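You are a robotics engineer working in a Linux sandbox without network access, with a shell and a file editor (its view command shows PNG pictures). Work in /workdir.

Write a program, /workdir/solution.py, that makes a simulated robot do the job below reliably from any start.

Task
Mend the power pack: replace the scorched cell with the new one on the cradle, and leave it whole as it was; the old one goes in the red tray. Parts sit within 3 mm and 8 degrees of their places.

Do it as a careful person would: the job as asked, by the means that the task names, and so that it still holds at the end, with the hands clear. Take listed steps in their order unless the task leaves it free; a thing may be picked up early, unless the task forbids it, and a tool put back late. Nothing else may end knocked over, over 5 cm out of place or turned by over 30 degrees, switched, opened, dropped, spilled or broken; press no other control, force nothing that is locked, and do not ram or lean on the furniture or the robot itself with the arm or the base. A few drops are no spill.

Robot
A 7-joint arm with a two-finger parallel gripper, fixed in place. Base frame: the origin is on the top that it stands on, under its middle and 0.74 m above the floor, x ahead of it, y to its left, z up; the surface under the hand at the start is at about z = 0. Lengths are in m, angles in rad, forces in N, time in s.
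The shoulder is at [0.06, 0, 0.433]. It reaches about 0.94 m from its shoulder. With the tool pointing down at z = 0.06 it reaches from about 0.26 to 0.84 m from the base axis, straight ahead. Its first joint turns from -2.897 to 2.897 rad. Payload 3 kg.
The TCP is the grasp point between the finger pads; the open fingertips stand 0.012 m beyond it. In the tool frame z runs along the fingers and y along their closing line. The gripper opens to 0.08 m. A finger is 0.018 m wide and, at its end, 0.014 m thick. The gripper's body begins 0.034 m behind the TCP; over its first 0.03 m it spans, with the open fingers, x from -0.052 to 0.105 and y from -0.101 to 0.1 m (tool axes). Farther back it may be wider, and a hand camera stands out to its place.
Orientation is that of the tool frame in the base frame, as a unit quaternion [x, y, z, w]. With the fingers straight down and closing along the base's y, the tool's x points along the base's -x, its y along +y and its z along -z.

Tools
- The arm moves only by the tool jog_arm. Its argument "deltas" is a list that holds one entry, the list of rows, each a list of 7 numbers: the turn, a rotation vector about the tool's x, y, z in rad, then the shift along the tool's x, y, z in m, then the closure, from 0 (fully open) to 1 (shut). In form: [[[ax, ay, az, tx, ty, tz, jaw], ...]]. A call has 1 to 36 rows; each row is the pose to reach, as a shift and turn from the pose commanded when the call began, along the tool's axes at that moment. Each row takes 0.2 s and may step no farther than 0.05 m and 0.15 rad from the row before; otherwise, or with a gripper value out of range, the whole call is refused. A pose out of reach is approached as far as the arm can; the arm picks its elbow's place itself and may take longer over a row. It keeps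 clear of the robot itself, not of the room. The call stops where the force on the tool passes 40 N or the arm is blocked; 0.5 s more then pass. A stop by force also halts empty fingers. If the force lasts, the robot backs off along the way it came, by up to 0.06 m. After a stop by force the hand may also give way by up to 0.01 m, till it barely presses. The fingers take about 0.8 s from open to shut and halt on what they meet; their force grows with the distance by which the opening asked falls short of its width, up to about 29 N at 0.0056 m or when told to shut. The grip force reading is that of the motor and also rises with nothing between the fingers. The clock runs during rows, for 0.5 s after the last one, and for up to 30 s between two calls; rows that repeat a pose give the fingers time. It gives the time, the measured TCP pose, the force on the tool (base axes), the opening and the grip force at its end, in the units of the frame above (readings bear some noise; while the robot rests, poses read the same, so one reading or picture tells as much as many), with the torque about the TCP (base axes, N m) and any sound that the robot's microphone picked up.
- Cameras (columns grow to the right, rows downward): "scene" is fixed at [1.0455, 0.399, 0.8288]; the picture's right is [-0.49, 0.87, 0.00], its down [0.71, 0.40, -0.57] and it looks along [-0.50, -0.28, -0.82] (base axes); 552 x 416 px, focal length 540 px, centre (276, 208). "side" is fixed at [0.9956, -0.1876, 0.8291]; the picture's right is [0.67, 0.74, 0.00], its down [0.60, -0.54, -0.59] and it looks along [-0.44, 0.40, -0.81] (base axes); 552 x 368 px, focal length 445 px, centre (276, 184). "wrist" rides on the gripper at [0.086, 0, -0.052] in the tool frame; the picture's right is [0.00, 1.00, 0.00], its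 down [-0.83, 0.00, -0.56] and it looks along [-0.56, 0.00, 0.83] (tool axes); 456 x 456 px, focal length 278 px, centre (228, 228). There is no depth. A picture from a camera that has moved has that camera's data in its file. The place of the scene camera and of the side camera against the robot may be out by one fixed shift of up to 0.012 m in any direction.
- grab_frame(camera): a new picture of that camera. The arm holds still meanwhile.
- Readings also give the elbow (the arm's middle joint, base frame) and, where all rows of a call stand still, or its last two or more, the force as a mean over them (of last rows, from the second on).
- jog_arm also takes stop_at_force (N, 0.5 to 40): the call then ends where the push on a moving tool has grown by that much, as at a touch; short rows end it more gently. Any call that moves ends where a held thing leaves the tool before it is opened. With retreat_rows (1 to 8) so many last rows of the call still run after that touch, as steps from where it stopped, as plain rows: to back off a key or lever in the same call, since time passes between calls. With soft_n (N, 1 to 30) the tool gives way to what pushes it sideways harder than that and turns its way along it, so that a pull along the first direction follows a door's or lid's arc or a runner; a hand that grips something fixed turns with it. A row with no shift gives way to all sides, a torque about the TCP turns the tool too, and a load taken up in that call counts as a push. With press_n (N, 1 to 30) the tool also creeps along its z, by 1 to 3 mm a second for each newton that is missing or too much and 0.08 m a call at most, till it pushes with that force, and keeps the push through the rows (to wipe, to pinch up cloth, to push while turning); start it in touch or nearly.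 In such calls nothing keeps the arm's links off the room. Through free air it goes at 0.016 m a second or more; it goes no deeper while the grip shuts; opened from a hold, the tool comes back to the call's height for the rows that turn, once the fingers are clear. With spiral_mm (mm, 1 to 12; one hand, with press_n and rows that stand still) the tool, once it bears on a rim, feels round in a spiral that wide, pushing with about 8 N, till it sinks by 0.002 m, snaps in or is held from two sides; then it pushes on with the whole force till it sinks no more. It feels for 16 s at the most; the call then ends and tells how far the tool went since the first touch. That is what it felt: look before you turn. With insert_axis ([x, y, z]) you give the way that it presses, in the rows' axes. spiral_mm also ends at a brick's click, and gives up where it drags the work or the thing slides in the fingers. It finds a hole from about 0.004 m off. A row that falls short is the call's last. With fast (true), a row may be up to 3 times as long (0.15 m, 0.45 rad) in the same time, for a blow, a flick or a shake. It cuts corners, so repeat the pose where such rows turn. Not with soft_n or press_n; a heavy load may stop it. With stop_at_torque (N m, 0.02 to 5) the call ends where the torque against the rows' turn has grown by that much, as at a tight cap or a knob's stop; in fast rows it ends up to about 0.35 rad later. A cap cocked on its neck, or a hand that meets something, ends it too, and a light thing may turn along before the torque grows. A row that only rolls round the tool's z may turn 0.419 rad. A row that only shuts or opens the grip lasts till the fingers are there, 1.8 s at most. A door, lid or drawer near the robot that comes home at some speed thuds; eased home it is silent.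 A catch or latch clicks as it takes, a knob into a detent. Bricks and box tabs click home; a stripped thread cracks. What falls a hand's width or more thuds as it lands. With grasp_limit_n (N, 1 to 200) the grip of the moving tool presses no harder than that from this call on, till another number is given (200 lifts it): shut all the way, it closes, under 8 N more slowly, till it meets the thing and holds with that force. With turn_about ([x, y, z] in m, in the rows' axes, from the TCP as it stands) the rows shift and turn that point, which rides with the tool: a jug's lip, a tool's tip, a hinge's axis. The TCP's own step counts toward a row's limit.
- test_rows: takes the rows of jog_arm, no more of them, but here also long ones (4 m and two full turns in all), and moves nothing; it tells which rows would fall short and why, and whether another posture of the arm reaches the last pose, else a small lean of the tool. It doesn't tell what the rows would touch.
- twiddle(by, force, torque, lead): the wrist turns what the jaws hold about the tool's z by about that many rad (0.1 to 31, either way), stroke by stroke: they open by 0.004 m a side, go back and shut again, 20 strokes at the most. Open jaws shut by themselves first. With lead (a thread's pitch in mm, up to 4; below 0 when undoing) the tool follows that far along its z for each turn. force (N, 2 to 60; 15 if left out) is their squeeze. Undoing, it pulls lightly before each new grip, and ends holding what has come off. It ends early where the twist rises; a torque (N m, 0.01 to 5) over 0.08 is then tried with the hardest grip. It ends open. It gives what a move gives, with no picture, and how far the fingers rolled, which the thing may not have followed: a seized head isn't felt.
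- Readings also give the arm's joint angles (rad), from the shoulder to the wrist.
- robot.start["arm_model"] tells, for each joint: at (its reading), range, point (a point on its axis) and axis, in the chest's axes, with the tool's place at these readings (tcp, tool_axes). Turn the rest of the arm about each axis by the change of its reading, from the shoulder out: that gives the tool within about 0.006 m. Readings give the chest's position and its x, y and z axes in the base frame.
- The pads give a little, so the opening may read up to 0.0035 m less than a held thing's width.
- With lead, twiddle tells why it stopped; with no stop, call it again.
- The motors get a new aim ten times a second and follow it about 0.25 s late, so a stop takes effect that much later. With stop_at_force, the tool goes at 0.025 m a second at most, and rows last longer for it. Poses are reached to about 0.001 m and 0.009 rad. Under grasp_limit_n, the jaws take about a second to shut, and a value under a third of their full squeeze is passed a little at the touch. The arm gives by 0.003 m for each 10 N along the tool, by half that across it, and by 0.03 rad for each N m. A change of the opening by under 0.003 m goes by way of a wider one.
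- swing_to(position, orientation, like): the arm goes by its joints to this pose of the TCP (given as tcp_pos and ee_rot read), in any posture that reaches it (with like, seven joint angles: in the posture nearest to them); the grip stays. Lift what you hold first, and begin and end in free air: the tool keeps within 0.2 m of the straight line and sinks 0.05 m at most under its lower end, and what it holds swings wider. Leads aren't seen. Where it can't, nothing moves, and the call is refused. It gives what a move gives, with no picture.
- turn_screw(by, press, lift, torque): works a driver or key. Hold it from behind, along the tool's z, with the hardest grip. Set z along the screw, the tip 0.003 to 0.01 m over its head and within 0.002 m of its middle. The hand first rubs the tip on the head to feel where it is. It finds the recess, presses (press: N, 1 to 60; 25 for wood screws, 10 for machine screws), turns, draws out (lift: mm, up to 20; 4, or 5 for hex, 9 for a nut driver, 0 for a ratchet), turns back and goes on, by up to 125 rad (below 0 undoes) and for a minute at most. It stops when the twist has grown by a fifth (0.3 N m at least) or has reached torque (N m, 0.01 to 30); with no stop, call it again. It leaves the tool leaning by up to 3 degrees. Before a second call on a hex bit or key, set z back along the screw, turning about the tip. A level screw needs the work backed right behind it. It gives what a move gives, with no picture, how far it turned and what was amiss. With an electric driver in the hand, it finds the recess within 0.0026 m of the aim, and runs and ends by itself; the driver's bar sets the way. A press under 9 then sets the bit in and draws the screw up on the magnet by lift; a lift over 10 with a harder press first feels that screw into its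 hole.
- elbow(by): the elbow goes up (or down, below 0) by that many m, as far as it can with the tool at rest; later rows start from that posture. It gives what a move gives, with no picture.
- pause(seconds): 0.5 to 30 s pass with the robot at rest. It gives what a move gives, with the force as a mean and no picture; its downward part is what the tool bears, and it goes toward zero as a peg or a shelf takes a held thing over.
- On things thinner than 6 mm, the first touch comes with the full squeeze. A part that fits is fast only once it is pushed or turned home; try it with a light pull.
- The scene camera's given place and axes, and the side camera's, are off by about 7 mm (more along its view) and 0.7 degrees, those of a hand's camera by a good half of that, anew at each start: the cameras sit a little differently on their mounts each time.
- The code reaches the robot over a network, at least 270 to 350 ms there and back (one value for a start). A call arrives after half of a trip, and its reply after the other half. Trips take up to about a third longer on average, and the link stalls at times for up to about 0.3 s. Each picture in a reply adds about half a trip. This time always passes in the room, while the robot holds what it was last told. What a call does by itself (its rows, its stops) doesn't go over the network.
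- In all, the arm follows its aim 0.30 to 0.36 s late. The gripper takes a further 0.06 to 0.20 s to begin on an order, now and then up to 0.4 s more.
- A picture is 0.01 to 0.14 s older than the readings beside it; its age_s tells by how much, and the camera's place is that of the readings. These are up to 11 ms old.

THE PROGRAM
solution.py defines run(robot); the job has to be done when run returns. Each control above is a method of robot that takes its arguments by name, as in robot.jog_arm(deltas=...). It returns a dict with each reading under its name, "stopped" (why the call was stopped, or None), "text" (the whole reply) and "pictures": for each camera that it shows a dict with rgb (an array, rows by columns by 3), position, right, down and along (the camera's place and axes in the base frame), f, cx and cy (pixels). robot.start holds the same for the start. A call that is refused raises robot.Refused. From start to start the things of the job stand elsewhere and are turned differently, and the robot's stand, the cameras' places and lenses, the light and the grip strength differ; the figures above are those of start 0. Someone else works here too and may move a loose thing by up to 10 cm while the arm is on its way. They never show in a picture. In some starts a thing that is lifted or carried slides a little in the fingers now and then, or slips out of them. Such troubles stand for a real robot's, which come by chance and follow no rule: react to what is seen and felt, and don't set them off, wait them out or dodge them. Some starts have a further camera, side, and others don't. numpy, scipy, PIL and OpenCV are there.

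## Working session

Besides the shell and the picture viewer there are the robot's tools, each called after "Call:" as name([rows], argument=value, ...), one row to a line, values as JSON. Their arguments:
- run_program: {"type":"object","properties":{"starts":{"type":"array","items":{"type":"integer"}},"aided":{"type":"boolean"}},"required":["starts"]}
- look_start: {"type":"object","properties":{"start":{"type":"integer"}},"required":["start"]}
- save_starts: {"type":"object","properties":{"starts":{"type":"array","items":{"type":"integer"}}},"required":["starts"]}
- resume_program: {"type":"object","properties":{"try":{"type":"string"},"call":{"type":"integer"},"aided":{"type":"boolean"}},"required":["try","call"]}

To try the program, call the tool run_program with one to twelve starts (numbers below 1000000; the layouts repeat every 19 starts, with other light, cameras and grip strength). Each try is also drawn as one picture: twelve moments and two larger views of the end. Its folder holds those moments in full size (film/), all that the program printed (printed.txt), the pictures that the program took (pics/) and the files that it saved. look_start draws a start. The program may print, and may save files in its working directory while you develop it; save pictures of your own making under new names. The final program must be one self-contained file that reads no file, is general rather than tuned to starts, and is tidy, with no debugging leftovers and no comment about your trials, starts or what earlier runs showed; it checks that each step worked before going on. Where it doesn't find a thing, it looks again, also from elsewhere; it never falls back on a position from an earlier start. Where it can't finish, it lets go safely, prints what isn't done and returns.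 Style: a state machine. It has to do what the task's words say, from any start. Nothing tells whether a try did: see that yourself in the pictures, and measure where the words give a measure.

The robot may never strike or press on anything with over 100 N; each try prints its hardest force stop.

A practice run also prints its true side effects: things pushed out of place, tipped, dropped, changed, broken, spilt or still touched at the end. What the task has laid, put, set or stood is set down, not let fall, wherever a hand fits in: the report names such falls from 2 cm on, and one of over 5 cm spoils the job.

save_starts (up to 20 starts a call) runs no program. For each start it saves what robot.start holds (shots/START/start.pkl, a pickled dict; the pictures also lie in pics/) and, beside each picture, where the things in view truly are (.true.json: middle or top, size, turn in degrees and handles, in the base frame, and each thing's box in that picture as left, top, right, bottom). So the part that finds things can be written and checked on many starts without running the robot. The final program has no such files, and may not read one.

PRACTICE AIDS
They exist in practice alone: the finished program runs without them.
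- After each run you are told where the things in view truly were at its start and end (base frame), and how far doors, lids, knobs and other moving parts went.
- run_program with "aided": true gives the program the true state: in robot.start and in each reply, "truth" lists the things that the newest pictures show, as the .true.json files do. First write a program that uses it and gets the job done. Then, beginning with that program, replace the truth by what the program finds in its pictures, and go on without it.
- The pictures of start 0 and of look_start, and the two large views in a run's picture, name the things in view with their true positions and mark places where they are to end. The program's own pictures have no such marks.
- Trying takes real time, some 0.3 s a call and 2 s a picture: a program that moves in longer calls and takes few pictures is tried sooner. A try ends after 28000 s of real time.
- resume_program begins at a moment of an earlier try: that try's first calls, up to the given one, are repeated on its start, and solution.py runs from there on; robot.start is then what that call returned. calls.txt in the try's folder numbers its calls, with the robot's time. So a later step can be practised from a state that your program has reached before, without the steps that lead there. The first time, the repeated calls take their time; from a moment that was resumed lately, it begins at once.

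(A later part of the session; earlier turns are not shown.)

```bash
cd /workdir && cat src/d_arm.py src/e_bench.py
```

```text
# --------------------------------------------------------------------------------------------- arm

SHOULDER = np.array([0.06, 0.0])
FULL_OPENING = 0.08


class Trouble(Exception):
    """Something is not where, or not as, it was believed to be."""


class Failure(Exception):
    """The job cannot be finished."""


def radius(place):
    return norm(place[:2, 3] - SHOULDER)


def azimuth(place):
    return math.atan2(*(place[:2, 3] - SHOULDER)[::-1])


def tilt(matrix):
    """The angle between a frame's z axis and the vertical, up or down."""
    return math.acos(min(abs(matrix[2, 2]), 1))


def split(tool):
    """A tool pose as place, lean, and the heading that the last joint reaches without wrapping round."""
    hinge = np.cross((0, 0, -1), tool[:3, 2])
    lean = hinge / max(norm(hinge), 1e-9) * math.acos(np.clip(-tool[2, 2], -1, 1))
    middle = azimuth(tool) + 1.25 * math.pi
    return np.r_[tool[:3, 3], lean[:2], middle + wrap(heading(pose(0, 0, 0, *-lean) @ tool) - middle)]


def join(values):
    return pose(*values[:5]) @ pose(yaw=values[5]) @ DOWN


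def wrist_allows(tool):
    """Whether the hand may be turned so. Near the base, a wide turn would roll the forearm over."""
    turn = split(tool)[5] - azimuth(tool) - 1.25 * math.pi
    return -2.76 < turn < np.interp(radius(tool), (0.3, 0.5), (0.6, 2.76))


def slack(tool):
    """How far the elbow and the wrist stand from their limits, in metres at the hand."""
    lean = math.asin(tool[:2, 2] @ (tool[:2, 3] - SHOULDER) / radius(tool))
    out = radius(tool) - 0.207 * math.sin(lean) - 0.088 * math.cos(lean)
    down = 0.433 - tool[2, 3] + 0.207 * tool[2, 2] + 0.088 * math.sin(lean)
    span = math.hypot(out, down)
    forearm = math.atan2(out, down) - math.acos(min((span ** 2 + 0.0476) / (0.786 * span), 1)) - 0.212
    return min(span - 0.212, 0.714 - span, 0.2 * (forearm - lean + 0.576), out)


def within_reach(tool):
    """The pose itself, or the nearest one farther out or in that the arm reaches."""
    away = np.array([math.cos(azimuth(tool)), math.sin(azimuth(tool))])
    shifted = (pose(*shift * away) @ tool for shift in sorted(np.arange(-40, 41) * 0.005, key=abs))
    return next((place for place in shifted if slack(place) > 0), tool)


def line(start, end, step=0.04):
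    """Tool poses in short steps from start, which is left out, to end."""
    first, last = split(start), split(end)
    count = math.ceil(max(norm((last - first)[:3]) / step, norm((last - first)[3:]) / 0.13, 1))
    return [join(values) for values in np.linspace(first, last, count + 1)[1:]]


def hand_points(opening):
    """Points on the underside of the hand, its camera and its fingers, in the tool's frame."""
    half = opening / 2
    solids = [((-0.035, -0.09, -0.034), (0.035, 0.09, -0.034)),
              ((-0.052, -0.101, -0.043), (0.052, 0.101, -0.043)),
              ((0.04, -0.05, -0.034), (0.105, 0.05, -0.034)),
              ((-0.06, -0.06, -0.16), (0.06, 0.06, -0.16)),
              ((-0.011, half + 0.03, -0.012), (0.011, half + 0.03, -0.012)),
              ((-0.009, half, 0.012), (0.009, half + 0.014, 0.012))]
    points = np.vstack([lattice(low, high, 0.012) for low, high in solids])
    return np.unique(np.vstack([points, points * (1, -1, 1)]), axis=0)


class Arm:
    """The robot's calls in terms of tool poses, all in the frame that the hand camera reports."""

    def __init__(self, robot):
        self.robot, self.camera = robot, Camera()
        self.offsets = []           # the camera's account of the tool's place less the readings'
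        self.sounds = ''
        self.stopped = None         # why the last run was stopped, if it was
        self.opening = FULL_OPENING if robot.start['width'] > 0.075 else robot.start['width']
        self.note(robot.start)
        self.aim = self.tool
        self.first_view = self.view(robot.start['pictures']['wrist'])

    def note(self, reply):
        self.reading, self.width = np.array(reply['tcp_pos']), reply['width']
        self.tool = pose(*self.reading + (np.mean(self.offsets, 0) if self.offsets else 0))
        self.tool[:3, :3] = Rotation.from_quat(reply['ee_rot']).as_matrix()
        self.rolled_over = abs(reply['joint angles'][4]) > 1.8
        self.sounds += str(reply.get('heard') or '')

    def view(self, picture, relearn=False):
        view = View(picture, self.camera, self.width, relearn)
        self.offsets.append(view.tool[:3, 3] - self.reading)
        self.tool = view.tool
        return view

    def look(self, relearn=False):
        return self.view(self.robot.grab_frame(camera='wrist')['pictures']['wrist'], relearn)

    def rows(self, path):
        closure = 1 - self.opening / FULL_OPENING
        steps = [vector(inv(self.aim) @ place).tolist() for place in path]
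        return [[step[3:] + step[:3] + [closure] for step in steps]]

    def follow(self, path, **options):
        """Run through the poses. True if the run ended early."""
        for first in range(0, len(path), 20):
            part = line(self.aim, path[first], 0.045) + path[first + 1:first + 20]
            reply = self.robot.jog_arm(deltas=self.rows(part), **options)
            self.note(reply)
            self.stopped, miss = reply['stopped'], vector(inv(part[-1]) @ self.tool)
            miss = max(norm(miss[:3]), 0.13 * norm(miss[3:]))
            self.aim = self.tool if self.stopped or miss > 0.004 else blend(part[-1], self.tool, 0.3)
            if 'left the tool' in (self.stopped or ''):
                raise Trouble('the part left the fingers')
            if self.stopped or miss > 0.025:
                return True
        return False

    def travel(self, path, roughly=False):
        """Run through free air, and come to rest at the last pose, or roughly: as near as the arm gets."""
        if self.follow(path + path[-1:]) and (self.stopped or not roughly):
            raise Trouble('the arm did not get through')

    def rise(self, by):
        self.follow(line(self.aim, within_reach(raised(self.aim, by)), 0.02))

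    def unroll(self, over):
        """Swing back into the starting posture, high over a free place."""
        self.rise(0.36 - self.aim[2, 3])
        goal = pose(*over[:2], 0.36, yaw=azimuth(pose(*over)) + math.pi) @ DOWN
        self.follow(line(self.aim, goal))
        self.note(self.robot.swing_to(position=goal[:3, 3].tolist(), like=self.robot.start['joint angles'],
                                      orientation=Rotation.from_matrix(goal[:3, :3]).as_quat().tolist()))
        self.aim = self.tool

    def feel(self, goal, force):
        """Go slowly and straight towards the goal. True if it met something on the way."""
        return self.follow(line(self.aim, goal, 0.01), stop_at_force=force)

    def settle(self, goal, within, tries=4):
        """Close in on a nearby pose until the tool is within so many metres of it, and square."""
        for _ in range(tries):
            miss = vector(inv(goal) @ self.tool)
            if abs(miss * (1, 1, 0.3, 0.03, 0.06, 0.12)).max() < within or self.feel(goal, 8):
                break

    def set_fingers(self, opening, **options):
        self.opening = opening
        self.follow([self.aim] * 3, **options)

    def reaches(self, *goals):
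        """Whether the arm gets to these poses, one after the other."""
        if not all(wrist_allows(goal) and slack(goal) > 0 for goal in goals):
            return False
        if all(slack(goal) > 0.015 and radius(goal) > 0.33 and tilt(goal) < 0.35 for goal in goals):
            return True
        way = [within_reach(tool) for tool in line(self.aim, raised(goals[0], 0.05), 0.2)]
        try:
            reply = self.robot.test_rows(deltas=self.rows([*way[len(way) // 2::4], *goals]))
        except self.robot.Refused:
            return False
        return not reply.get('would fall short')


# ------------------------------------------------------------------------------------------- bench

class Thing:
    """Something on the bench, and where it was last seen."""

    def __init__(self, name, shape, place=None):
        self.name, self.shape, self.place = name, shape, place


# How each kind of part is handled. It is gripped across its y, where the fingers read its width, with
# the TCP over its middle by rise. faces are the ways in which it can lie, the best first. It goes
# into its seat in stages, pausing at the given heights.
Kind = namedtuple('Kind', 'name shape material width rise faces stages snaps')
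UPRIGHT, ON_END, UPSIDE_DOWN = np.eye(4), pose(pitch=-math.pi / 2), pose(pitch=math.pi)
BAR_FACES = (UPRIGHT, pose(roll=math.pi / 2), DOWN)
CLIP_FACES = (UPRIGHT, ON_END, ON_END @ pose(yaw=math.pi / 2), UPSIDE_DOWN)
KINDS = {kind.name: kind for kind in (
    Kind('cover', COVER, 'black', 0.0396, 0.006, BAR_FACES, (0.007,), True),
    Kind('clip', CLIP, 'steel', 0.0285, 0.0075, CLIP_FACES, (0.024, 0.012, 0.006), True),
    Kind('board', BOARD, 'green', 0.0155, 0.0075, BAR_FACES, (0.007,), False),
    Kind('retainer', RETAINER, 'cream', 0.0233, 0.0083, BAR_FACES, (0.009,), False),
    Kind('new cell', NEW_CELL, 'purple', 0.0174, 0.0075, (UPRIGHT,), (0.02,), False),
    Kind('scorched cell', OLD_CELL, 'red', 0.0174, 0.0075, (UPRIGHT,), (), False))}
LEANS = (-0.42, 0.85)       # how far the hand can pitch with its fingertips on the table


class Part(Thing):
    """A thing that the hand moves. seat is its pose in the pack, spot its first choice on the table."""

    def __init__(self, name, seat, spot, at='seat'):
        self.kind = KINDS[name]
        super().__init__(name, self.kind.shape, seat)
        self.seat, self.spot = seat, spot
        self.at = at                # 'seat', 'aside', 'tray', or None if it is in no proper place
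        self.face = UPRIGHT         # the way in which it lies
        self.held = None            # its pose in the tool's frame while it is held
        self.leads = []             # places to look at if it is not known just how it lies
        self.is_cell = name.endswith('cell')

    def points(self):
        return lattice(self.shape.low, self.shape.high, 0.012)

    def extent(self, lying):
        """The low and the high corner of the room that it takes up when it is turned this way."""
        turned = apply(lying, self.shape.corners)
        return turned.min(0), turned.max(0)

    def span(self, face):
        """What the fingers read when they hold it across the y of this face."""
        return self.kind.width if abs(face[1, 1]) > 0.5 else np.ptp(self.extent(face), 0)[1] - 0.0004

    @property
    def width(self):
        return self.span(self.face)

    def laying(self, held):
        """The best face that the hand can lay it on with this hold: its rank, and the turn to let go in.

        The turn may fall short of the face by as much as the part will then topple by itself.
        """
        for rank, face in enumerate(self.kind.faces):
            for variant in (face, face @ HALF_TURN):
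                up = held[:3, :3] @ variant[2, :3]
                needed = math.atan2(up[0], -up[2])
                pitch = np.clip(needed, *LEANS)
                if math.hypot(needed - pitch, up[1]) < 0.45:
                    turn = DOWN @ pose(pitch=pitch) @ pose(0, 0, 0, *vector(held)[3:])
                    return rank, pose(yaw=-heading(turn @ inv(variant))) @ turn
        return len(self.kind.faces), DOWN @ pose(0, 0, 0, *vector(held)[3:])


class Bench:
    """The pack's surroundings: where the table is bare, and what the hand has to keep clear of."""

    def __init__(self, pack, views):
        self.pack, self.things = pack, []
        self.ground = ground = Ground(pack, 0.6, 0.01)
        self.bare = ground.evidence(views, 'table', 0) > 0.5
        strip = lattice((-0.2, 0.1, 0), (0.1, 0.3, 0), 0.01)
        room = {side: ground.lookup(self.bare, apply(pack, strip * (1, side, 1))).mean()
                for side in (-1, 1)}
        self.side = max(room, key=room.get)
        self.tall = self.carve(views)
        free_side = self.side * apply(inv(pack), ground.points)[:, 1] > -0.06
        under_arm = norm(ground.points[:, :2] - SHOULDER, axis=1) < 0.22
        self.tall[(free_side | under_arm).reshape(ground.shape)] = 0

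    def carve(self, views):
        """Bounds on the height of things: the air is free where a view sees the table through it."""
        heights = np.full(len(self.ground.points), 0.3, 'f4')
        for view in views:
            flat = sum(view.likeness(material) for material in ('table', 'red', 'blue', 'purple'))
            flat = cv2.erode(cv2.medianBlur(flat, 5), np.ones((3, 3)))
            for height in np.arange(0, 0.3, 0.01):
                free = view.read(flat, self.ground.points + (0, 0, height)) > 0.6
                heights[free] = np.minimum(heights[free], height)
        return cv2.morphologyEx(heights.reshape(self.ground.shape), cv2.MORPH_CLOSE, np.ones((3, 3)))

    def admit(self, tool, opening):
        """Take note that the hand has room at this pose."""
        points = apply(tool, hand_points(opening))
        column, row = self.ground.cells(points)
        bounds = np.full(self.tall.shape, 1, 'f4')
        np.minimum.at(bounds, (row, column), np.maximum(points[:, 2] - 0.007, 0))
        self.tall = np.minimum(self.tall, cv2.erode(bounds, np.ones((3, 3))))

    def tops(self, points, margin, skip=()):
        """The height of whatever stands within a margin of each point."""
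        tops = self.ground.lookup(self.tall, points).astype(float)
        for thing in self.things:
            if thing in skip or thing.place is None:
                continue
            upright = at_height(level(thing.place), 0)
            local = apply(inv(upright), points)[:, :2]
            for solid in thing.shape.hull:
                box_corners = apply(inv(upright) @ thing.place, corners(solid.low, solid.high))
                low, high = box_corners.min(0), box_corners.max(0)
                over = ((local > low[:2] - margin) & (local < high[:2] + margin)).all(1)
                tops[over] = np.maximum(tops[over], high[2])
        return tops

    def depths(self, tools, body, margin, skip=(), floor=0.0):
        """How far points that ride with the tool reach into things, at each of the tool's poses."""
        points = np.vstack([apply(tool, body) for tool in tools])
        depths = np.maximum(self.tops(points, margin, skip), floor) - points[:, 2]
        return depths.reshape(len(tools), -1).max(1)

    def lifts(self, tools, opening, load=None):
        """How much higher each tool pose has to be for the hand and its load to pass freely."""
        body = hand_points(opening)
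        if load:
            body = np.vstack([body, apply(load.held, load.points())])
        return np.maximum(self.depths(tools, body, 0.012, [load], 0.014) + 0.006, 0)

    def cleared(self, tool, opening, load=None):
        """The nearest pose over this one that is free and in reach."""
        for _ in range(2):
            tool = within_reach(raised(tool, self.lifts([tool], opening, load)[0]))
        return tool

    def aside(self, tool, x):
        """The tool moved, without turning, to this x on the pack's free side."""
        moved = tool.copy()
        moved[:2, 3] = apply(self.pack, (x, self.side * 0.06, 0))[:2]
        return moved

    def route(self, start, goal, opening, load=None):
        """The lowest free way, direct or by the free side, that rises and sinks only once."""
        here, there = (apply(inv(self.pack), end[:3, 3])[0] for end in (start, goal))
        turn = [self.aside(start, there), self.aside(goal, there)]
        ways = []
        for detour in ([], turn, [self.aside(start, here), *turn]):
            if not all(wrist_allows(stop) and slack(stop) > 0 for stop in detour):
                continue
            stops = [start, *detour, goal]
            path = [start] + [within_reach(tool) for leg in zip(stops, stops[1:])
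                              for tool in line(*leg, 0.02 if load else 0.04)]
            needs = np.array([tool[2, 3] for tool in path]) + self.lifts(path, opening, load)
            needs = np.max([needs, np.r_[needs[1:], 0], np.r_[0, needs[:-1]]], 0)
            heights = np.minimum(np.maximum.accumulate(needs), np.maximum.accumulate(needs[::-1])[::-1])
            ways.append((heights.max() + 0.001 * len(path), [*map(at_height, path, heights)]))
        path = min(ways, key=lambda way: way[0])[1]
        stops = [start, *map(within_reach, [path[0], *path, path[-1]]), goal]
        return [tool for leg in zip(stops, stops[1:]) for tool in line(*leg, 0.045)]

    def is_free(self, part, place, margin):
        """Whether the table is bare under a part at this place, and for a margin round it."""
        frame = at_height(level(place @ inv(part.face)), 0)
        outline = apply(inv(frame) @ place, part.shape.corners)[:, :2]
        points = apply(frame, lattice((*outline.min(0) - margin, 0), (*outline.max(0) + margin, 0), 0.01))
        return self.ground.lookup(self.bare, points).mean() > 0.97 and not self.tops(points, 0, [part]).any()

    def free_spots(self, part, lying):
        """Poses for a held part turned this way, on bare table with room for the hand, the best first."""
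        hand = hand_points(part.width + 0.018)
        for x, y, _ in sorted(lattice((-0.24, 0.06, 0), (0.16, 0.3, 0), 0.01),
                              key=lambda point: norm(point[:2] - part.spot)):
            spot = self.pack @ pose(x, self.side * y, -part.extent(lying)[0][2]) @ lying
            if self.is_free(part, spot, 0.012) and self.depths([spot @ inv(part.held)], hand, 0.006, [part]) < 0.004:
                yield spot
```

```bash
cd /workdir && sed -n 1,300p src/f_job.py
```

```text
# --------------------------------------------------------------------------------------------- job

BAY_PLACES = (-0.1065, -0.0355, 0.0355, 0.1065)
POCKET = pose(z=0.0095)     # the board's place on the retainer
MOST_STATES, MOST_SETBACKS = 400, 25
FOUND = 0.55            # the share of a part's edges that a picture has to show where it is expected
RECOGNISED = 0.66       # the same where it is not

Grip = namedtuple('Grip', 'cost face opening tool')


def overhead(place, height, turn=0.0, back=0.0):
    """A tool pose that has the camera look down on a place from the robot's side, turned by so much."""
    spot = pose(*place[:2, 3], height, yaw=azimuth(place) + math.pi + turn) @ pose(back)
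    return within_reach(spot @ DOWN @ pose(pitch=0.3) @ pose(*-HAND_CAMERA[:3, 3]))


def apart(shape, first, second):
    """The farthest that a corner of a shape moves from one pose to another."""
    return norm(apply(first, shape.corners) - apply(second, shape.corners), axis=1).max()


def share_of(views, material, points):
    """How much these points in the room look like a material."""
    values = np.concatenate([view.read(view.likeness(material), points) for view in views])
    return np.nansum(values) / max(np.isfinite(values).sum(), 1)


def red_end_first(views, place):
    """A cell's pose, turned end for end if its red band lies behind."""
    band = lattice((0.023, -0.003, 0.008), (0.029, 0.003, 0.008), 0.002)
    return max((place, place @ HALF_TURN), key=lambda way: share_of(views, 'red', apply(way, band)))


def squared(held):
    """The pose that a thing takes between flat pads: centred, and with its y along their closing line."""
    across = held[:3, 1] * np.sign(held[1, 1])
    result = pose(0, 0, 0, *np.cross(across, (0, 1, 0))) @ held
    result[:3, 3] = held[:3, 3] * (1, 0, 1)
    return result


class Job:
    """The state machine. Each state is a method that returns the next state."""

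    def __init__(self, robot):
        self.robot, self.arm = robot, Arm(robot)
        self.bench = self.part = self.goal = None
        self.plan, self.failed_grips = [], []
        self.setbacks = self.misses = self.searches = 0

    def run(self):
        state = self.survey
        for _ in range(MOST_STATES):
            try:
                state = state()
            except (Trouble, self.robot.Refused) as trouble:
                print(f'Setback: {trouble}.')
                self.setbacks += 1
                state = self.recover if self.setbacks < MOST_SETBACKS else self.give_up
            except Failure as failure:
                print(f'Stopping: {failure}.')
                state = self.give_up
            if state in (None, self.give_up):
                break
        if state:
            self.give_up()

    # ---- helpers

    def load(self):
        return self.part if self.part and self.part.held is not None else None

    def go(self, goal, roughly=False):
        """Take the hand, and its load, to the goal or as near over it as is free."""
        arm, bench, load = self.arm, self.bench, self.load()
        if arm.rolled_over:
            arm.unroll(apply(bench.pack, (0, bench.side * 0.2, 0)))
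        arm.travel(bench.route(arm.aim, bench.cleared(goal, arm.opening, load), arm.opening, load), roughly)

    def look_from(self, tool):
        self.go(tool, roughly=True)
        return self.arm.look()

    def look_round(self, place, height):
        """Three views of a place, from different sides."""
        if not self.load():
            self.arm.opening = FULL_OPENING
        return [self.look_from(overhead(place, height, turn, 0.45 * height)) for turn in (0.8, -0.3, -1.4)]

    def look_over(self, part, grip):
        """A view from just over a grip that shows the part's near end well."""
        self.arm.opening = FULL_OPENING
        return self.look_from(raised(grip, 0.07) @ pose(max(part.shape.high[0] - 0.06, 0)))

    def blockers(self, part):
        return [(thing.shape, thing.place) for thing in self.bench.things
                if thing not in (part, self.bays, self.tray) and thing.place is not None]

    def twins(self, part):
        """Where the other things of the part's shape lie."""
        others = [other.place for other, _ in self.plan if other is not part and other.place is not None
                  and (other.kind is part.kind or other.is_cell and part.is_cell)]
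        if part.is_cell:
            bays = [self.bench.pack @ pose(x, 0, 0.024) for x in BAY_PLACES]
            others += [bay for bay in bays if norm((bay - part.seat)[:3, 3]) > 0.01]
        return others

    def in_twin(self, part, points):
        """Which points lie in another thing of the part's shape."""
        inside = np.zeros(len(points), bool)
        for twin in self.twins(part):
            inside |= (abs(apply(inv(twin), points)) < part.shape.high + 0.004).all(1)
        return inside

    def in_tray(self, place):
        return (abs(apply(inv(self.tray.place), place[:3, 3])) < (0.065, 0.055, 0.018)).all()

    def grips(self, part):
        """The ways to grip a part, from the most natural to the most awkward."""
        faces = [part.face, pose(yaw=math.pi / 2) @ part.face] if part in self.clips else [part.face]
        flipped = (part.seat[:3, 0] @ self.bench.pack[:3, 0]) < 0
        for face, turn, pitch in itertools.product(faces, (0, math.pi), (0, -0.15, 0.15, -0.3, 0.3, 0.5, *LEANS)):
            frame, (low, high) = part.place @ inv(face), part.extent(face)
            rise = part.kind.rise + 0.003 * abs(pitch) if face[2, 2] > 0.5 else max(low[2] + 0.016, high[2] - 0.011)
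            lean = pose(yaw=turn) @ DOWN @ pose(pitch=pitch)
            cost = (3 * abs(pitch) + 8 * part.laying(inv(lean) @ face)[0] + 0.2 * (bool(turn) != flipped)
                    + 4 * (face is not part.face and face[2, 2] > 0.5))
            for shift, roll, room in itertools.product(
                    np.array([0, -1, 1, -2, 2]) * min(high[0] / 4, 0.012),
                    (0, -0.15, 0.15) if part.is_cell else (0,), (0.018, 0.008)):
                yield Grip(cost + 25 * abs(shift) + 2 * abs(roll) + (room < 0.01), face, part.span(face) + room,
                           frame @ pose(shift, 0, rise, roll=roll) @ lean)

    def choose_grip(self, part):
        """The best grip that has room and is in reach; None if other things leave no room for one."""
        bench, grips = self.bench, []
        for opening, group in itertools.groupby(sorted(self.grips(part), key=lambda grip: grip.opening),
                                                lambda grip: grip.opening):
            group = list(group)
            tools, hand = [grip.tool for grip in group], hand_points(opening)
            doubts = np.maximum(bench.depths(tools, hand, 0, bench.things), 0) * (part.at != 'seat')
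            depths = bench.depths(tools, hand, 0.002, [part, self.bays]) * (part.at != 'seat')
            for grip, doubt, depth in zip(group, doubts, depths):
                failures = sum(norm(grip.tool - failed) < 0.004 for failed in self.failed_grips)
                if depth < doubt + 0.001:
                    grips.append(grip._replace(cost=grip.cost + 100 * min(doubt, 0.05) + 2 * failures))
        for grip in sorted(grips, key=lambda grip: grip.cost):
            if self.arm.reaches(raised(grip.tool, 0.025), grip.tool):
                return grip
        return None

    def table_spot(self, part):
        """A free pose on the table for the held part that the arm reaches."""
        lying = part.laying(part.held)[1]
        usual = 0 if (lying @ inv(part.held))[0, 0] > 0 or lying[2, 2] < 0.5 else math.pi
        for turn in usual + np.array([0, -0.5, 0.5, 1]) * math.pi:
            for spot in itertools.islice(self.bench.free_spots(part, pose(yaw=turn) @ lying), 0, 120, 8):
                tool = spot @ inv(part.held)
                if self.arm.reaches(raised(tool, 0.03), tool):
                    return spot
        raise Failure(f'there is no room on the table for the {part.name}')

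    def tray_spot(self, part):
        """A pose in the tray for the held cell that the arm reaches."""
        inward = pose(*self.tray.place[:3, 3], yaw=azimuth(self.tray.place) + math.pi)
        ahead = HALF_TURN if part.held[0, 0] < 0 else UPRIGHT
        for shift, lean in ((0, 0), (0.012, 0), (0.022, 0), (0.02, 0.15), (0.02, 0.3), (0.02, 0.5)):
            spot = inward @ pose(shift, 0, 0.013 + 0.03 * lean, pitch=lean) @ ahead
            tool = spot @ inv(part.held)
            if self.arm.reaches(raised(tool, 0.03), raised(tool, -0.006)):
                return spot
        raise Failure('the tray is out of reach')

    def find_tray(self, views, around):
        ground = Ground(around, 0.5, 0.004)
        score, place = ground.rectangles(ground.evidence(views, 'red', 0.015),
                                         ground.evidence(views, 'table', 0), (0.14, 0.12), 0.01)[0]
        if score > 0.25:
            self.tray.place = place

    def check_hold(self):
        """See how the part sits between the fingers."""
        arm, part = self.arm, self.part
        view = arm.look()
        if abs(arm.width - part.width) > 0.003:
            raise Trouble(f'the {part.name} is not in the fingers')
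        along = 0.006 if part is not self.cover else 0      # the cover's ends are out of sight
        fit = align([view], part.shape, arm.tool @ part.held, (along, 0.0005, 0.01, 0.003, 0.2, 0.003),
                    self.blockers(part), arm.tool @ pose(*part.held[:3, 3]))
        if fit.support > FOUND:
            part.held = inv(arm.tool) @ fit.pose
        part.place = arm.tool @ part.held
        return view

    def check_board(self, views):
        """See whether the board still rides in its pocket on the retainer."""
        board, retainer = self.board, self.retainer
        pocket = retainer.place @ POCKET
        if board.place is None:
            fit = align(views, BOARD, pocket, (0.004, 0.003, 0.001, 0, 0, 0.04))
            if fit.support < FOUND or apart(BOARD, fit.pose, pocket) > 0.003:
                board.place, board.at, board.leads = pocket, None, [pocket]
        retainer.shape = RETAINER if board.place is None else BARE_RETAINER

    def let_go(self):
        arm, part = self.arm, self.part
        part.place, part.held = arm.tool @ part.held, None
        arm.set_fingers(part.width + 0.018)
        arm.rise(0.04)

    # ---- states

    def survey(self):
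        """Find the pack, and map the table round it from above."""
        arm = self.arm
        views = [View(picture, Camera()) for name, picture in self.robot.start['pictures'].items()
                 if name != 'wrist']
        ground = Ground(pose(*SHOULDER), 0.8, 0.005)
        seen = views + [arm.first_view]
        pack = ground.rectangles(ground.evidence(seen, 'black', 0.035), ground.evidence(seen, 'table', 0),
                                 (0.31, 0.045), 0.035)[0][1]
        if pack[:2, 0] @ (SHOULDER - pack[:2, 3]) < 0:
            pack = pack @ HALF_TURN
        arm.opening = FULL_OPENING
        arm.travel(line(arm.aim, at_height(arm.aim, 0.39)))
        above = []
        for x, y in ((0.15, -0.17), (-0.05, -0.17), (-0.05, 0.24), (0.15, 0.22)):
            arm.travel(line(arm.aim, overhead(pack @ pose(x, y), 0.47)))
            above.append(arm.look(relearn=not above))
        fit = align(above, CLOSED_PACK, pack, (0.03, 0.03, 0, 0, 0, 0.07))
        self.bench = Bench(fit.pose, above + views)
        self.overview = above
        return self.calibrate

    def calibrate(self):
        """Learn the pack's exact pose and the hand camera's seat on its mount from close views."""
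        camera, bench = self.arm.camera, self.bench
        across = bench.side * 1.3
        views = [self.look_from(bench.pack @ pose(x, bench.side * y, z, yaw=turn) @ DOWN)
                 for x, y, z, turn in ((0.05, 0, 0.25, 0), (0.08, 0.03, 0.15, across),
                                       (-0.1, 0.03, 0.15, across), (-0.17, 0, 0.11, 0), (0.105, 0, 0.11, 0))]
        fits = []
        for depth in (0, -0.008, 0.008):
            fit, camera.mount = Fit(bench.pack, 0, None), pose(z=depth)
            for shift, turn in ((0.008, 0.015), (0.002, 0.005)):
                fit = align(views, CLOSED_PACK, fit.pose, (shift, shift, 0, 0, 0, turn, *[shift] * 3, *[turn] * 3))
                camera.mount = camera.mount @ fit.mount
            fits.append(fit._replace(mount=camera.mount))
        bench.pack, support, camera.mount = max(fits, key=lambda fit: fit.support)
        if support < RECOGNISED:
            raise Trouble('the pack is not where it seemed to be')
        return self.take_stock

    def take_stock(self):
        """List the parts and their goals, and find the new cell and the tray."""
        bench, pack = self.bench, self.bench.pack
        self.old, self.new = Part('scorched cell', None, (-0.2, 0.1)), Part('new cell', None, (-0.2, 0.1), 'aside')
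        self.retainer = Part('retainer', pack @ pose(z=0.0315), (-0.01, 0.082))
        self.board = Part('board', self.retainer.seat @ POCKET, (-0.2, 0.16))
        self.clips = [Part('clip', pack @ pose(x, 0, 0.0265), (x / 2, 0.14)) for x in (0.1065, -0.1065)]
        self.cover = Part('cover', pack @ pose(z=0.032), (-0.02, 0.205))
        self.board.place = None         # it rides on the retainer, whose shape includes it
        self.plan = [(self.old, 'tray')]
        self.plan += [(part, 'seat') for part in (self.new, self.retainer, self.board, *self.clips, self.cover)]
        self.bays, self.tray = Thing('cells', BAYS, pack), Thing('tray', TRAY)
        bench.things = [Thing('holder', HOLDER, pack), self.bays, self.tray, *(part for part, _ in self.plan)]
        self.find_tray(self.overview, pack)
        if self.tray.place is None:
            raise Trouble('the tray is nowhere to be seen')
        ground = Ground(pack, 0.5, 0.004)
        spots = ground.rectangles(ground.evidence(self.overview, 'purple', 0.012),
                                  ground.evidence(self.overview, 'table', 0), (0.052, 0.014), 0.016, 2)
        self.new.leads = [raised(spot, 0.009) for _, spot in spots]
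        self.new.place = self.new.leads[0]
        return self.next_step

    def next_step(self):
        """Take up the first part that is not at its goal, after all that belongs over it is out of the way."""
        waiting = [index for index, (part, goal) in enumerate(self.plan) if part.at != goal]
        if not waiting:
            return self.finish
        over = [part for part, _ in self.plan[waiting[0] + 1:]
                if part.at != 'aside' and part.place is not None]
        self.part, self.goal = (over[-1], 'aside') if over else self.plan[waiting[0]]
        self.searches = 0
        if self.part.seat is None:
            return self.inspect_cells if self.part is self.old else self.read_polarity
        return self.identify if self.part.leads else self.locate

    def inspect_cells(self):
        """The scorched cell is the one that has lost its purple."""
        pack = self.bench.pack
        views = [self.look_from(pack @ pose(x, 0, 0.14) @ DOWN) for x in (0.08, -0.06)]
        top = lattice((-0.018, -0.003, 0.032), (0.018, 0.003, 0.032), 0.002)
        shares = sorted((share_of(views, 'purple', apply(pack @ pose(x), top)), x) for x in BAY_PLACES)
        if shares[0][0] > 0.7 * shares[1][0]:
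            raise Trouble('no one cell stands out as scorched')
```

```bash
cd /workdir && sed -n 300,560p src/f_job.py; cat src/z_hook.py
```

```text
            raise Trouble('no one cell stands out as scorched')
        self.old.seat = self.old.place = red_end_first(views, pack @ pose(shares[0][1], 0, 0.024))
        return self.next_step

    def read_polarity(self):
        """The new cell's red end goes to the red plus mark in the empty bay."""
        bay = self.old.seat
        view = self.look_from(self.bench.pack @ pose((inv(self.bench.pack) @ bay)[0, 3], 0, 0.1) @ DOWN)
        mark = lattice((0.015, -0.005, -0.0085), (0.024, 0.005, -0.0085), 0.001)
        shares = [share_of([view], 'red', apply(way, mark)) for way in (bay, bay @ HALF_TURN)]
        self.new.seat = (bay @ HALF_TURN if shares[1] > shares[0] + 0.2 else bay) @ pose(0.0008)
        return self.next_step

    def locate(self):
        """Look at the part from just over its grip."""
        part, grip = self.part, self.choose_grip(self.part)
        if grip is None:
            return self.nudge
        view = self.look_over(part, grip.tool)
        fit = align([view], part.shape, part.place, (0.006, 0.006, 0, 0, 0, 0.05), self.blockers(part),
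                    level(part.place @ inv(part.face)))
        if fit.support < FOUND:
            return self.search
        part.place = fit.pose
        return self.grasp

    def nudge(self):
        """Draw the part into the open, with the shut fingertips on its top."""
        arm, bench, part = self.arm, self.bench, self.part
        frame, top = level(part.place @ inv(part.face)), apply(part.place, part.shape.corners)[:, 2].max()
        touches = [at_height(frame, top + 0.012) @ pose(yaw=turn * math.pi / 2) @ DOWN for turn in range(4)]
        touches = [touch for touch in touches if arm.reaches(touch)]
        hand, body = hand_points(part.width + 0.018), apply(part.place, part.points())
        for shift in sorted(lattice((-0.08, -0.08, 0), (0.08, 0.08, 0), 0.01), key=norm)[1:] if touches else ():
            grip = pose(*shift) @ at_height(frame, 0.016) @ DOWN
            way = (body + share * shift for share in np.linspace(0.2, 1, 5))
            if (slack(grip) > 0.02 and bench.depths([grip], hand, 0.008, [part]) < 0
                    and not any(bench.tops(points, -0.001, [part]).max() > top / 3 for points in way)):
                break
        else:
            raise Failure(f'the fingers can neither get round the {part.name} nor move it')
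        touch = touches[bench.depths(touches, hand_points(0), 0.002, [part]).argmin()]
        arm.opening = 0.0
        self.go(touch)
        arm.feel(raised(touch, -0.008), 2)
        arm.follow(line(arm.aim, pose(*shift) @ arm.aim, 0.004), press_n=3)
        part.place = pose(*shift) @ part.place
        raise Trouble(f'the {part.name} lay too close to something')

    def grasp(self):
        arm, bench, part = self.arm, self.bench, self.part
        choice = self.choose_grip(part)
        if choice is None:
            return self.nudge
        _, part.face, arm.opening, grip = choice
        self.failed_grips.append(grip)
        bench.admit(grip, arm.opening)
        self.go(grip)
        arm.settle(within_reach(at_height(grip, arm.aim[2, 3])), 0.0012)
        if arm.feel(grip, 6) and arm.tool[2, 3] > grip[2, 3] + 0.003:
            raise Trouble(f'the fingers met something over the {part.name}')
        arm.settle(grip, 0.001, 2)
        arm.set_fingers(0.0)
        if abs(arm.width - part.width) > 0.002:
            raise Trouble(f'the fingers did not close on the {part.name}')
        part.held = squared(inv(arm.tool) @ part.place @ inv(part.face)) @ part.face
        part.at, self.failed_grips = None, []
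        return self.lift

    def lift(self):
        arm, part = self.arm, self.part
        top = self.bench.cleared(arm.aim, arm.width, part)
        if part.kind.snaps and arm.follow(line(arm.aim, raised(arm.aim, 0.006), 0.003)):
            raise Trouble(f'the {part.name} does not come off')
        arm.travel(line(arm.aim, top, 0.02))
        self.check_hold()
        return self.carry

    def carry(self):
        """Take the part to just over its goal; or to the table, if it has to be gripped afresh for that."""
        part = self.part
        if self.goal == 'seat':
            tool = part.seat @ inv(part.held)
            if (tool[2, 2] > -math.cos(0.17) or abs(part.held[1, 1]) < 0.9
                    or part.is_cell and abs(part.held[0, 3]) > 0.012 or not self.arm.reaches(tool)):
                self.goal = 'aside'
        self.target = (part.seat if self.goal == 'seat' else
                       self.table_spot(part) if self.goal == 'aside' else self.tray_spot(part))
        tool = self.target @ inv(part.held)
        self.bench.admit(tool, part.width + 0.018)
        self.go(tool)
        return self.insert if self.goal == 'seat' else self.set_down

    def set_down(self):
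        """Lower the part until the table or the tray bears it."""
        arm, part = self.arm, self.part
        view = self.check_hold()
        floor = apply(at_height(level(self.target), 0.004), lattice((-0.035, -0.03, 0), (0.035, 0.03, 0), 0.005))
        if self.goal == 'tray' and share_of([view], 'red', floor) < 0.5:
            return self.seek_tray
        tool = self.target @ inv(part.held)
        arm.feel(raised(tool, -0.012), 3)
        if arm.tool[2, 3] > tool[2, 3] + 0.008:
            arm.rise(0.02)
            if self.goal == 'tray':
                return self.seek_tray
            self.bench.things.append(Thing('obstacle', part.shape, self.target))
            raise Trouble(f'something lies under the {part.name}')
        self.let_go()
        if self.goal == 'tray' or part.is_cell or self.target[2, 2] < 0.999 or part.face is not UPRIGHT:
            part.leads = [part.place]
        else:
            part.place = at_height(level(part.place), self.target[2, 3])
        part.at = 'aside'
        return self.next_step

    def seek_tray(self):
        """The tray has been moved: find it again."""
        self.find_tray(self.look_round(self.tray.place, 0.32), self.tray.place)
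        raise Trouble('the tray was not under the hand')

    def insert(self):
        """Lower the part into its seat, squaring it up at each stage."""
        arm, part, retainer = self.arm, self.part, self.retainer
        view, aside = self.check_hold(), 0.0
        if part in self.clips:      # its legs have to pass the retainer, wherever that lies
            fit = align([view], retainer.shape, retainer.place, (0.002, 0.003, 0.002, 0.3, 0, 0.01),
                        self.blockers(retainer))
            top = inv(part.seat) @ fit.pose @ pose(z=0.004)
            aside = top[1, 3] - top[0, 3] * top[1, 0] / top[0, 0]
            if fit.support < FOUND or abs(aside) > 0.003 or tilt(top) > 0.2:
                retainer.at, retainer.leads, self.goal = None, [retainer.place], 'aside'
                raise Trouble('the retainer has shifted')
        tool, start = part.seat @ inv(part.held), arm.aim[2, 3]
        arm.sounds = ''
        for height in part.kind.stages:
            stage = part.seat @ pose(0, aside * (height > 0.01), height) @ inv(part.held)
            if arm.feel(stage, 4):
                break
            arm.settle(stage, 0.0005)
        else:
            arm.feel(raised(tool, -0.004), 8)
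        if 'snap' in arm.sounds if part.kind.snaps else arm.tool[2, 3] < tool[2, 3] + 0.004:
            self.let_go()
            return self.verify
        arm.travel(line(arm.aim, at_height(tool, start + 0.004), 0.02))
        self.misses += 1
        if self.misses % 3 == 0:
            self.goal = 'aside'
        raise Trouble(f'the {part.name} did not go in')

    def verify(self):
        """See that the part lies in its seat."""
        part = self.part
        view = self.look_over(part, at_height(level(self.arm.aim), part.seat[2, 3] + part.kind.rise) @ DOWN)
        fit = align([view], part.shape, part.seat, (0.003, 0.003, 0.002, 0, 0.01, 0.02), self.blockers(part))
        if fit.support < FOUND or apart(part.shape, fit.pose, part.seat) > 0.006:
            raise Trouble(f'the {part.name} is not in its seat')
        part.place, part.at, self.misses = at_height(level(fit.pose), part.seat[2, 3]), 'seat', 0
        if part is self.board:
            part.place = None
        if part in (self.board, self.retainer):
            self.board.seat = self.retainer.place @ POCKET
            self.check_board([view])
        return self.next_step

    def recover(self):
        """Go on with the part if it is still held; if not, back away and look for it."""
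        arm, part = self.arm, self.part
        if part is None:
            return self.survey
        if self.load():
            if abs(arm.width - part.width) < 0.003:
                return self.lift
            part.place, part.held = arm.tool @ part.held, None
        elif part.place is not None and not part.leads:
            part.leads = [part.place @ inv(part.face)]
        if arm.width > 0.004:
            arm.set_fingers(min(max(arm.width + 0.008, arm.opening), FULL_OPENING))
        arm.rise(0.04)
        if part.place is None or part.seat is None:
            return self.next_step
        return self.identify if part.leads else self.search

    def search(self):
        """Look round the part's last known place for what may be it, from higher up each time."""
        bench, part = self.bench, self.part
        self.searches += 1
        if self.searches > 4:
            raise Failure(f'the {part.name} is nowhere to be seen')
        height = 0.18 + 0.06 * self.searches
        last = at_height(level(part.place @ inv(part.face)), -part.shape.low[2])
        part.place, part.face, part.at = last, UPRIGHT, None
        views = self.look_round(last, height)
        ground = Ground(last, height + part.shape.high[0], 0.003)
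        free = (bench.tops(ground.points, 0.004, [part]) == 0) & bench.ground.lookup(bench.bare, ground.points)
        unknown, spots = ~self.in_twin(part, ground.points + (0, 0, 0.02)), []
        for inside in (ground.covered(views) * free.reshape(ground.shape),
                       ground.evidence(views, part.kind.material, 0.02) * unknown.reshape(ground.shape)):
            spots += ground.rectangles(inside, 1 - inside, 2 * part.shape.high[:2], 0.01, 3)
        for score, spot in sorted(spots, key=lambda spot: -spot[0]):
            if score > 0.1 and all(norm((spot - lead)[:2, 3]) > 0.015 for lead in part.leads):
                part.leads.append(spot)
        part.leads.append(last)
        return self.identify

    def identify(self):
        """Look closely at the likeliest lead, and try the part there in each way that it can lie."""
        bench, part = self.bench, self.part
        lead = level(part.leads[0])
        views = self.look_round(lead, 0.15 + 0.6 * part.shape.high[0])
        part.leads.pop(0)
        turns = np.arange(0, 360, 30 if part in self.clips else 180)
        shape, fits = BARE_RETAINER if part is self.retainer else part.shape, []
        for face, turn in itertools.product(part.kind.faces, np.radians(turns)):
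            frame = at_height(lead @ pose(yaw=turn), -part.extent(face)[0][2])
            frame = raised(frame, min(np.median(bench.tops(apply(frame @ face, part.points()), 0, [part])), 0.04))
            spread = (0.02, 0.015, 0.01, 0 if part.is_cell else 0.2, 0.15, 0.3)
            fit = align(views, shape, frame @ face, spread, self.blockers(part), frame)
            if not self.in_twin(part, fit.pose[None, :3, 3])[0]:
                fits.append((fit, face))
        fit, face = max(fits, key=lambda entry: entry[0].support, default=(Fit(lead, 0, None), UPRIGHT))
        if fit.support < RECOGNISED:
            return self.identify if part.leads else self.search
        frame, resting = fit.pose @ inv(face), -part.extent(face)[0][2]
        if part.is_cell:
            frame = level(frame) @ pose(pitch=-math.asin(frame[2, 0]))
        if apart(part.shape, frame, at_height(level(frame), resting)) < 0.004:
            frame = at_height(level(frame), resting)
        part.place, part.face, part.leads, self.searches = frame @ face, face, [], 0
        if part is self.retainer:
            self.check_board(views)
        if part is self.old and self.in_tray(part.place):
            part.at = 'tray'
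        return self.next_step

    def finish(self):
        self.arm.rise(0.06)
        print('The pack is mended.')

    def give_up(self):
        """Set down what is held, back away, and say what is left to do."""
        arm, self.goal = self.arm, 'aside'
        mishaps = (Trouble, Failure, self.robot.Refused)
        with contextlib.suppress(*mishaps):
            if self.load():
                self.lift()()
        with contextlib.suppress(*mishaps):
            if self.load():
                arm.feel(at_height(arm.aim, 0.01), 3)
            arm.set_fingers(min(arm.width + 0.018, FULL_OPENING))
            arm.rise(0.08)
        left = [f'the {part.name} is not in its {goal}' for part, goal in self.plan if part.at != goal]
        print(f'Not done: {"; ".join(left) or "the pack is untouched"}.')


def run(robot):
    Job(robot).run()


# ---- DEV HOOK
import pickle as _pickle, time as _time, traceback as _tb
_L = dict(truth=[], t=0, n=0, calls=0, log=[], job=None, state='')
_T0 = _time.time()
_out = open('log.txt', 'w'); _print = print; _notes = []
def print(*a):
    t = ' '.join(map(str, a)); _out.write(t + '\n'); _out.flush()
    if t.startswith(('Setback', 'Stopping', 'Not done', 'The pack', 'END', 'Traceback', 'NOTE')): _print(f"{_L['t']:.0f} {t}"[:1500])
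def _mm(v, n=1): return ' '.join(f'{x*1000:.{n}f}' for x in v)
_NAMES = {'cover': 'battery cover', 'clip': 'steel clip', 'retainer': 'cell retainer', 'scorched cell': 'scorched cell', 'new cell': 'cell', 'board': 'circuit board'}
def _true(name, near):
    c = [t for t in _L['truth'] if 'centre' in t and (t['name'] == _NAMES.get(name, name) or name == 'board' and 'board' in t['name'] and 'clip' not in t['name'])]
    return min(c, key=lambda t: norm(np.array(t['centre']) - near[:3, 3])) if c else None
def _off():
    a = _L['job'].arm
    return np.mean(a.offsets, 0)
def _cmp(name, place):
    t = _true(name, place)
    if t is None: return ''
    T = pose(*np.array(t['centre']) + _off(), yaw=math.radians(t['yaw']))
    d = inv(level(place)) @ T
    return f"true-est[{_mm(d[:3,3])} yaw {math.degrees(wrap(heading(d))):.1f} tilt {t['tilt']}]"
def _pk(place):
    j = _L['job']
    if j.bench is None: return ''
    v = vector(inv(j.bench.pack) @ place)
    return f'({_mm(v[:3])} | {_mm(v[3:], 0)})'
class _Robot:
    def __init__(s, r): s.r = r; s.start = r.start; s.Refused = r.Refused
    def __getattr__(s, k):
        f = getattr(s.r, k)
        def call(**kw):
            if _time.time() - _T0 > 2000 or _L['calls'] > 900: raise RuntimeError('dev limit')
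            o = f(**kw); _L['calls'] += k != 'test_rows'
            if 'truth' in o: _L['truth'] = o['truth']
            _L['t'] = o.get('time', _L['t'])
            if k in ('jog_arm', 'swing_to') and (max(abs(o['joint angles'][2]), abs(o['joint angles'][4])) > 1.1 or k == 'swing_to'): print('      q', k, np.round(o['joint angles'], 2).tolist(), 'elbow', np.round(o['elbow'], 2).tolist())
            if k == 'test_rows': print('      test_rows short', o.get('would fall short'))
            if k == 'grab_frame':
                _L['n'] += 1
                j = _L['job']
                _L['log'].append(dict(n=_L['n'], call=_L['calls'], state=_L['state'], part=j.part and j.part.name, truth=o.get('truth'), width=j.arm.width, camera=kw['camera'], tcp=j.arm.reading))
            if o.get('stopped') and 'changed by as much' not in o['stopped']: print(f"      STOP call {_L['calls']} t {_L['t']}: {o['stopped'][:100]} w {o['width']}")
            if k == 'jog_arm' and 'short' in o['text']: print('      SHORT', _pk(_L['job'].arm.aim), o['tcp_pos'], np.round(o['joint angles'], 2).tolist(), o['text'][:250].replace('\n', ' '))
            if o.get('heard'): print('      heard', o['heard'])
            return o
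        return call
_align = align
def align(views, shape, guess, spread, blockers=(), axes=None):
    t0 = _time.process_time(); f = _align(views, shape, guess, spread, blockers, axes); j = _L['job']
    name = 'retainer' if shape in (RETAINER, BARE_RETAINER) else j.part.name if j.part else 'cover'
    if _L['state'] != 'identify' or f.support > 0.6:
        print(f"      fit#{_L['n']} {f.support:.2f} moved[{_mm(vector(inv(guess) @ f.pose))}] {_pk(f.pose)} {_cmp(name, f.pose)}" + (f' mount {_mm(vector(j.arm.camera.mount @ f.mount))}' if len(spread) > 6 else ''))
    return f
def _wrap_state(name):
    f = getattr(Job, name)
    def g(self):
        _L['state'] = name
        if name not in ('next_step',): print(f"{_L['t']:6.1f} c{_L['calls']} {name} {self.part.name if self.part else ''} {self.goal or ''}")
        if name == 'search': print('      last', _pk(self.part.place))
        sr = self.searches; r = f(self)
        if name == 'search': print('      leads', *map(_pk, self.part.leads))
        if name == 'identify' and sr and r.__name__ == 'next_step':
            t = _true(self.part.name, self.part.place)
            if t: print('NOTE', self.part.name, 'lies', _pk(pose(*t['centre'], yaw=math.radians(t['yaw']))), 'tilt', t['tilt'], t['foot_top_z'], '->', r.__name__, _cmp(self.part.name, self.part.place))
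        if name == 'take_stock':
            print('      side', self.bench.side, 'cell', _pk(self.new.place), _cmp('new cell', self.new.place), 'tray', _pk(self.tray.place))
        if name == 'grasp' and self.part.held is not None: print('      held', _mm(vector(DOWN @ self.part.held)), 'w', self.arm.width)
        return r
    g.__name__ = name
    setattr(Job, name, g)
_src = [n for n in vars(Job) if callable(getattr(Job, n))]
for _n in _src[_src.index('survey'):]:
    if getattr(Job, _n).__code__.co_argcount == 1 : _wrap_state(_n)
_feel = Arm.feel
def _feel2(self, goal, force):
    r = _feel(self, goal, force)
    if r: print(f"      touch {force} at {_mm((inv(level(goal)) @ self.tool)[:3, 3])} from goal")
    return r
Arm.feel = _feel2
def run(robot):
    r = _Robot(robot); _L['truth'] = robot.start.get('truth', [])
    j = Job.__new__(Job); _L['job'] = j; j.__init__(r)
    try: j.run()
    except Exception: print(_tb.format_exc())
    print('END t', _L['t'], 'calls', _L['calls'], 'pics', _L['n'], 'setbacks', j.setbacks)
    _pickle.dump(dict(log=_L['log'], pack=j.bench and j.bench.pack, mount=j.arm.camera.mount, offset=_off(), tall=j.bench and j.bench.tall, bare=j.bench and j.bench.bare, frame=j.bench and j.bench.ground.frame), open('log.pkl', 'wb'))
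```

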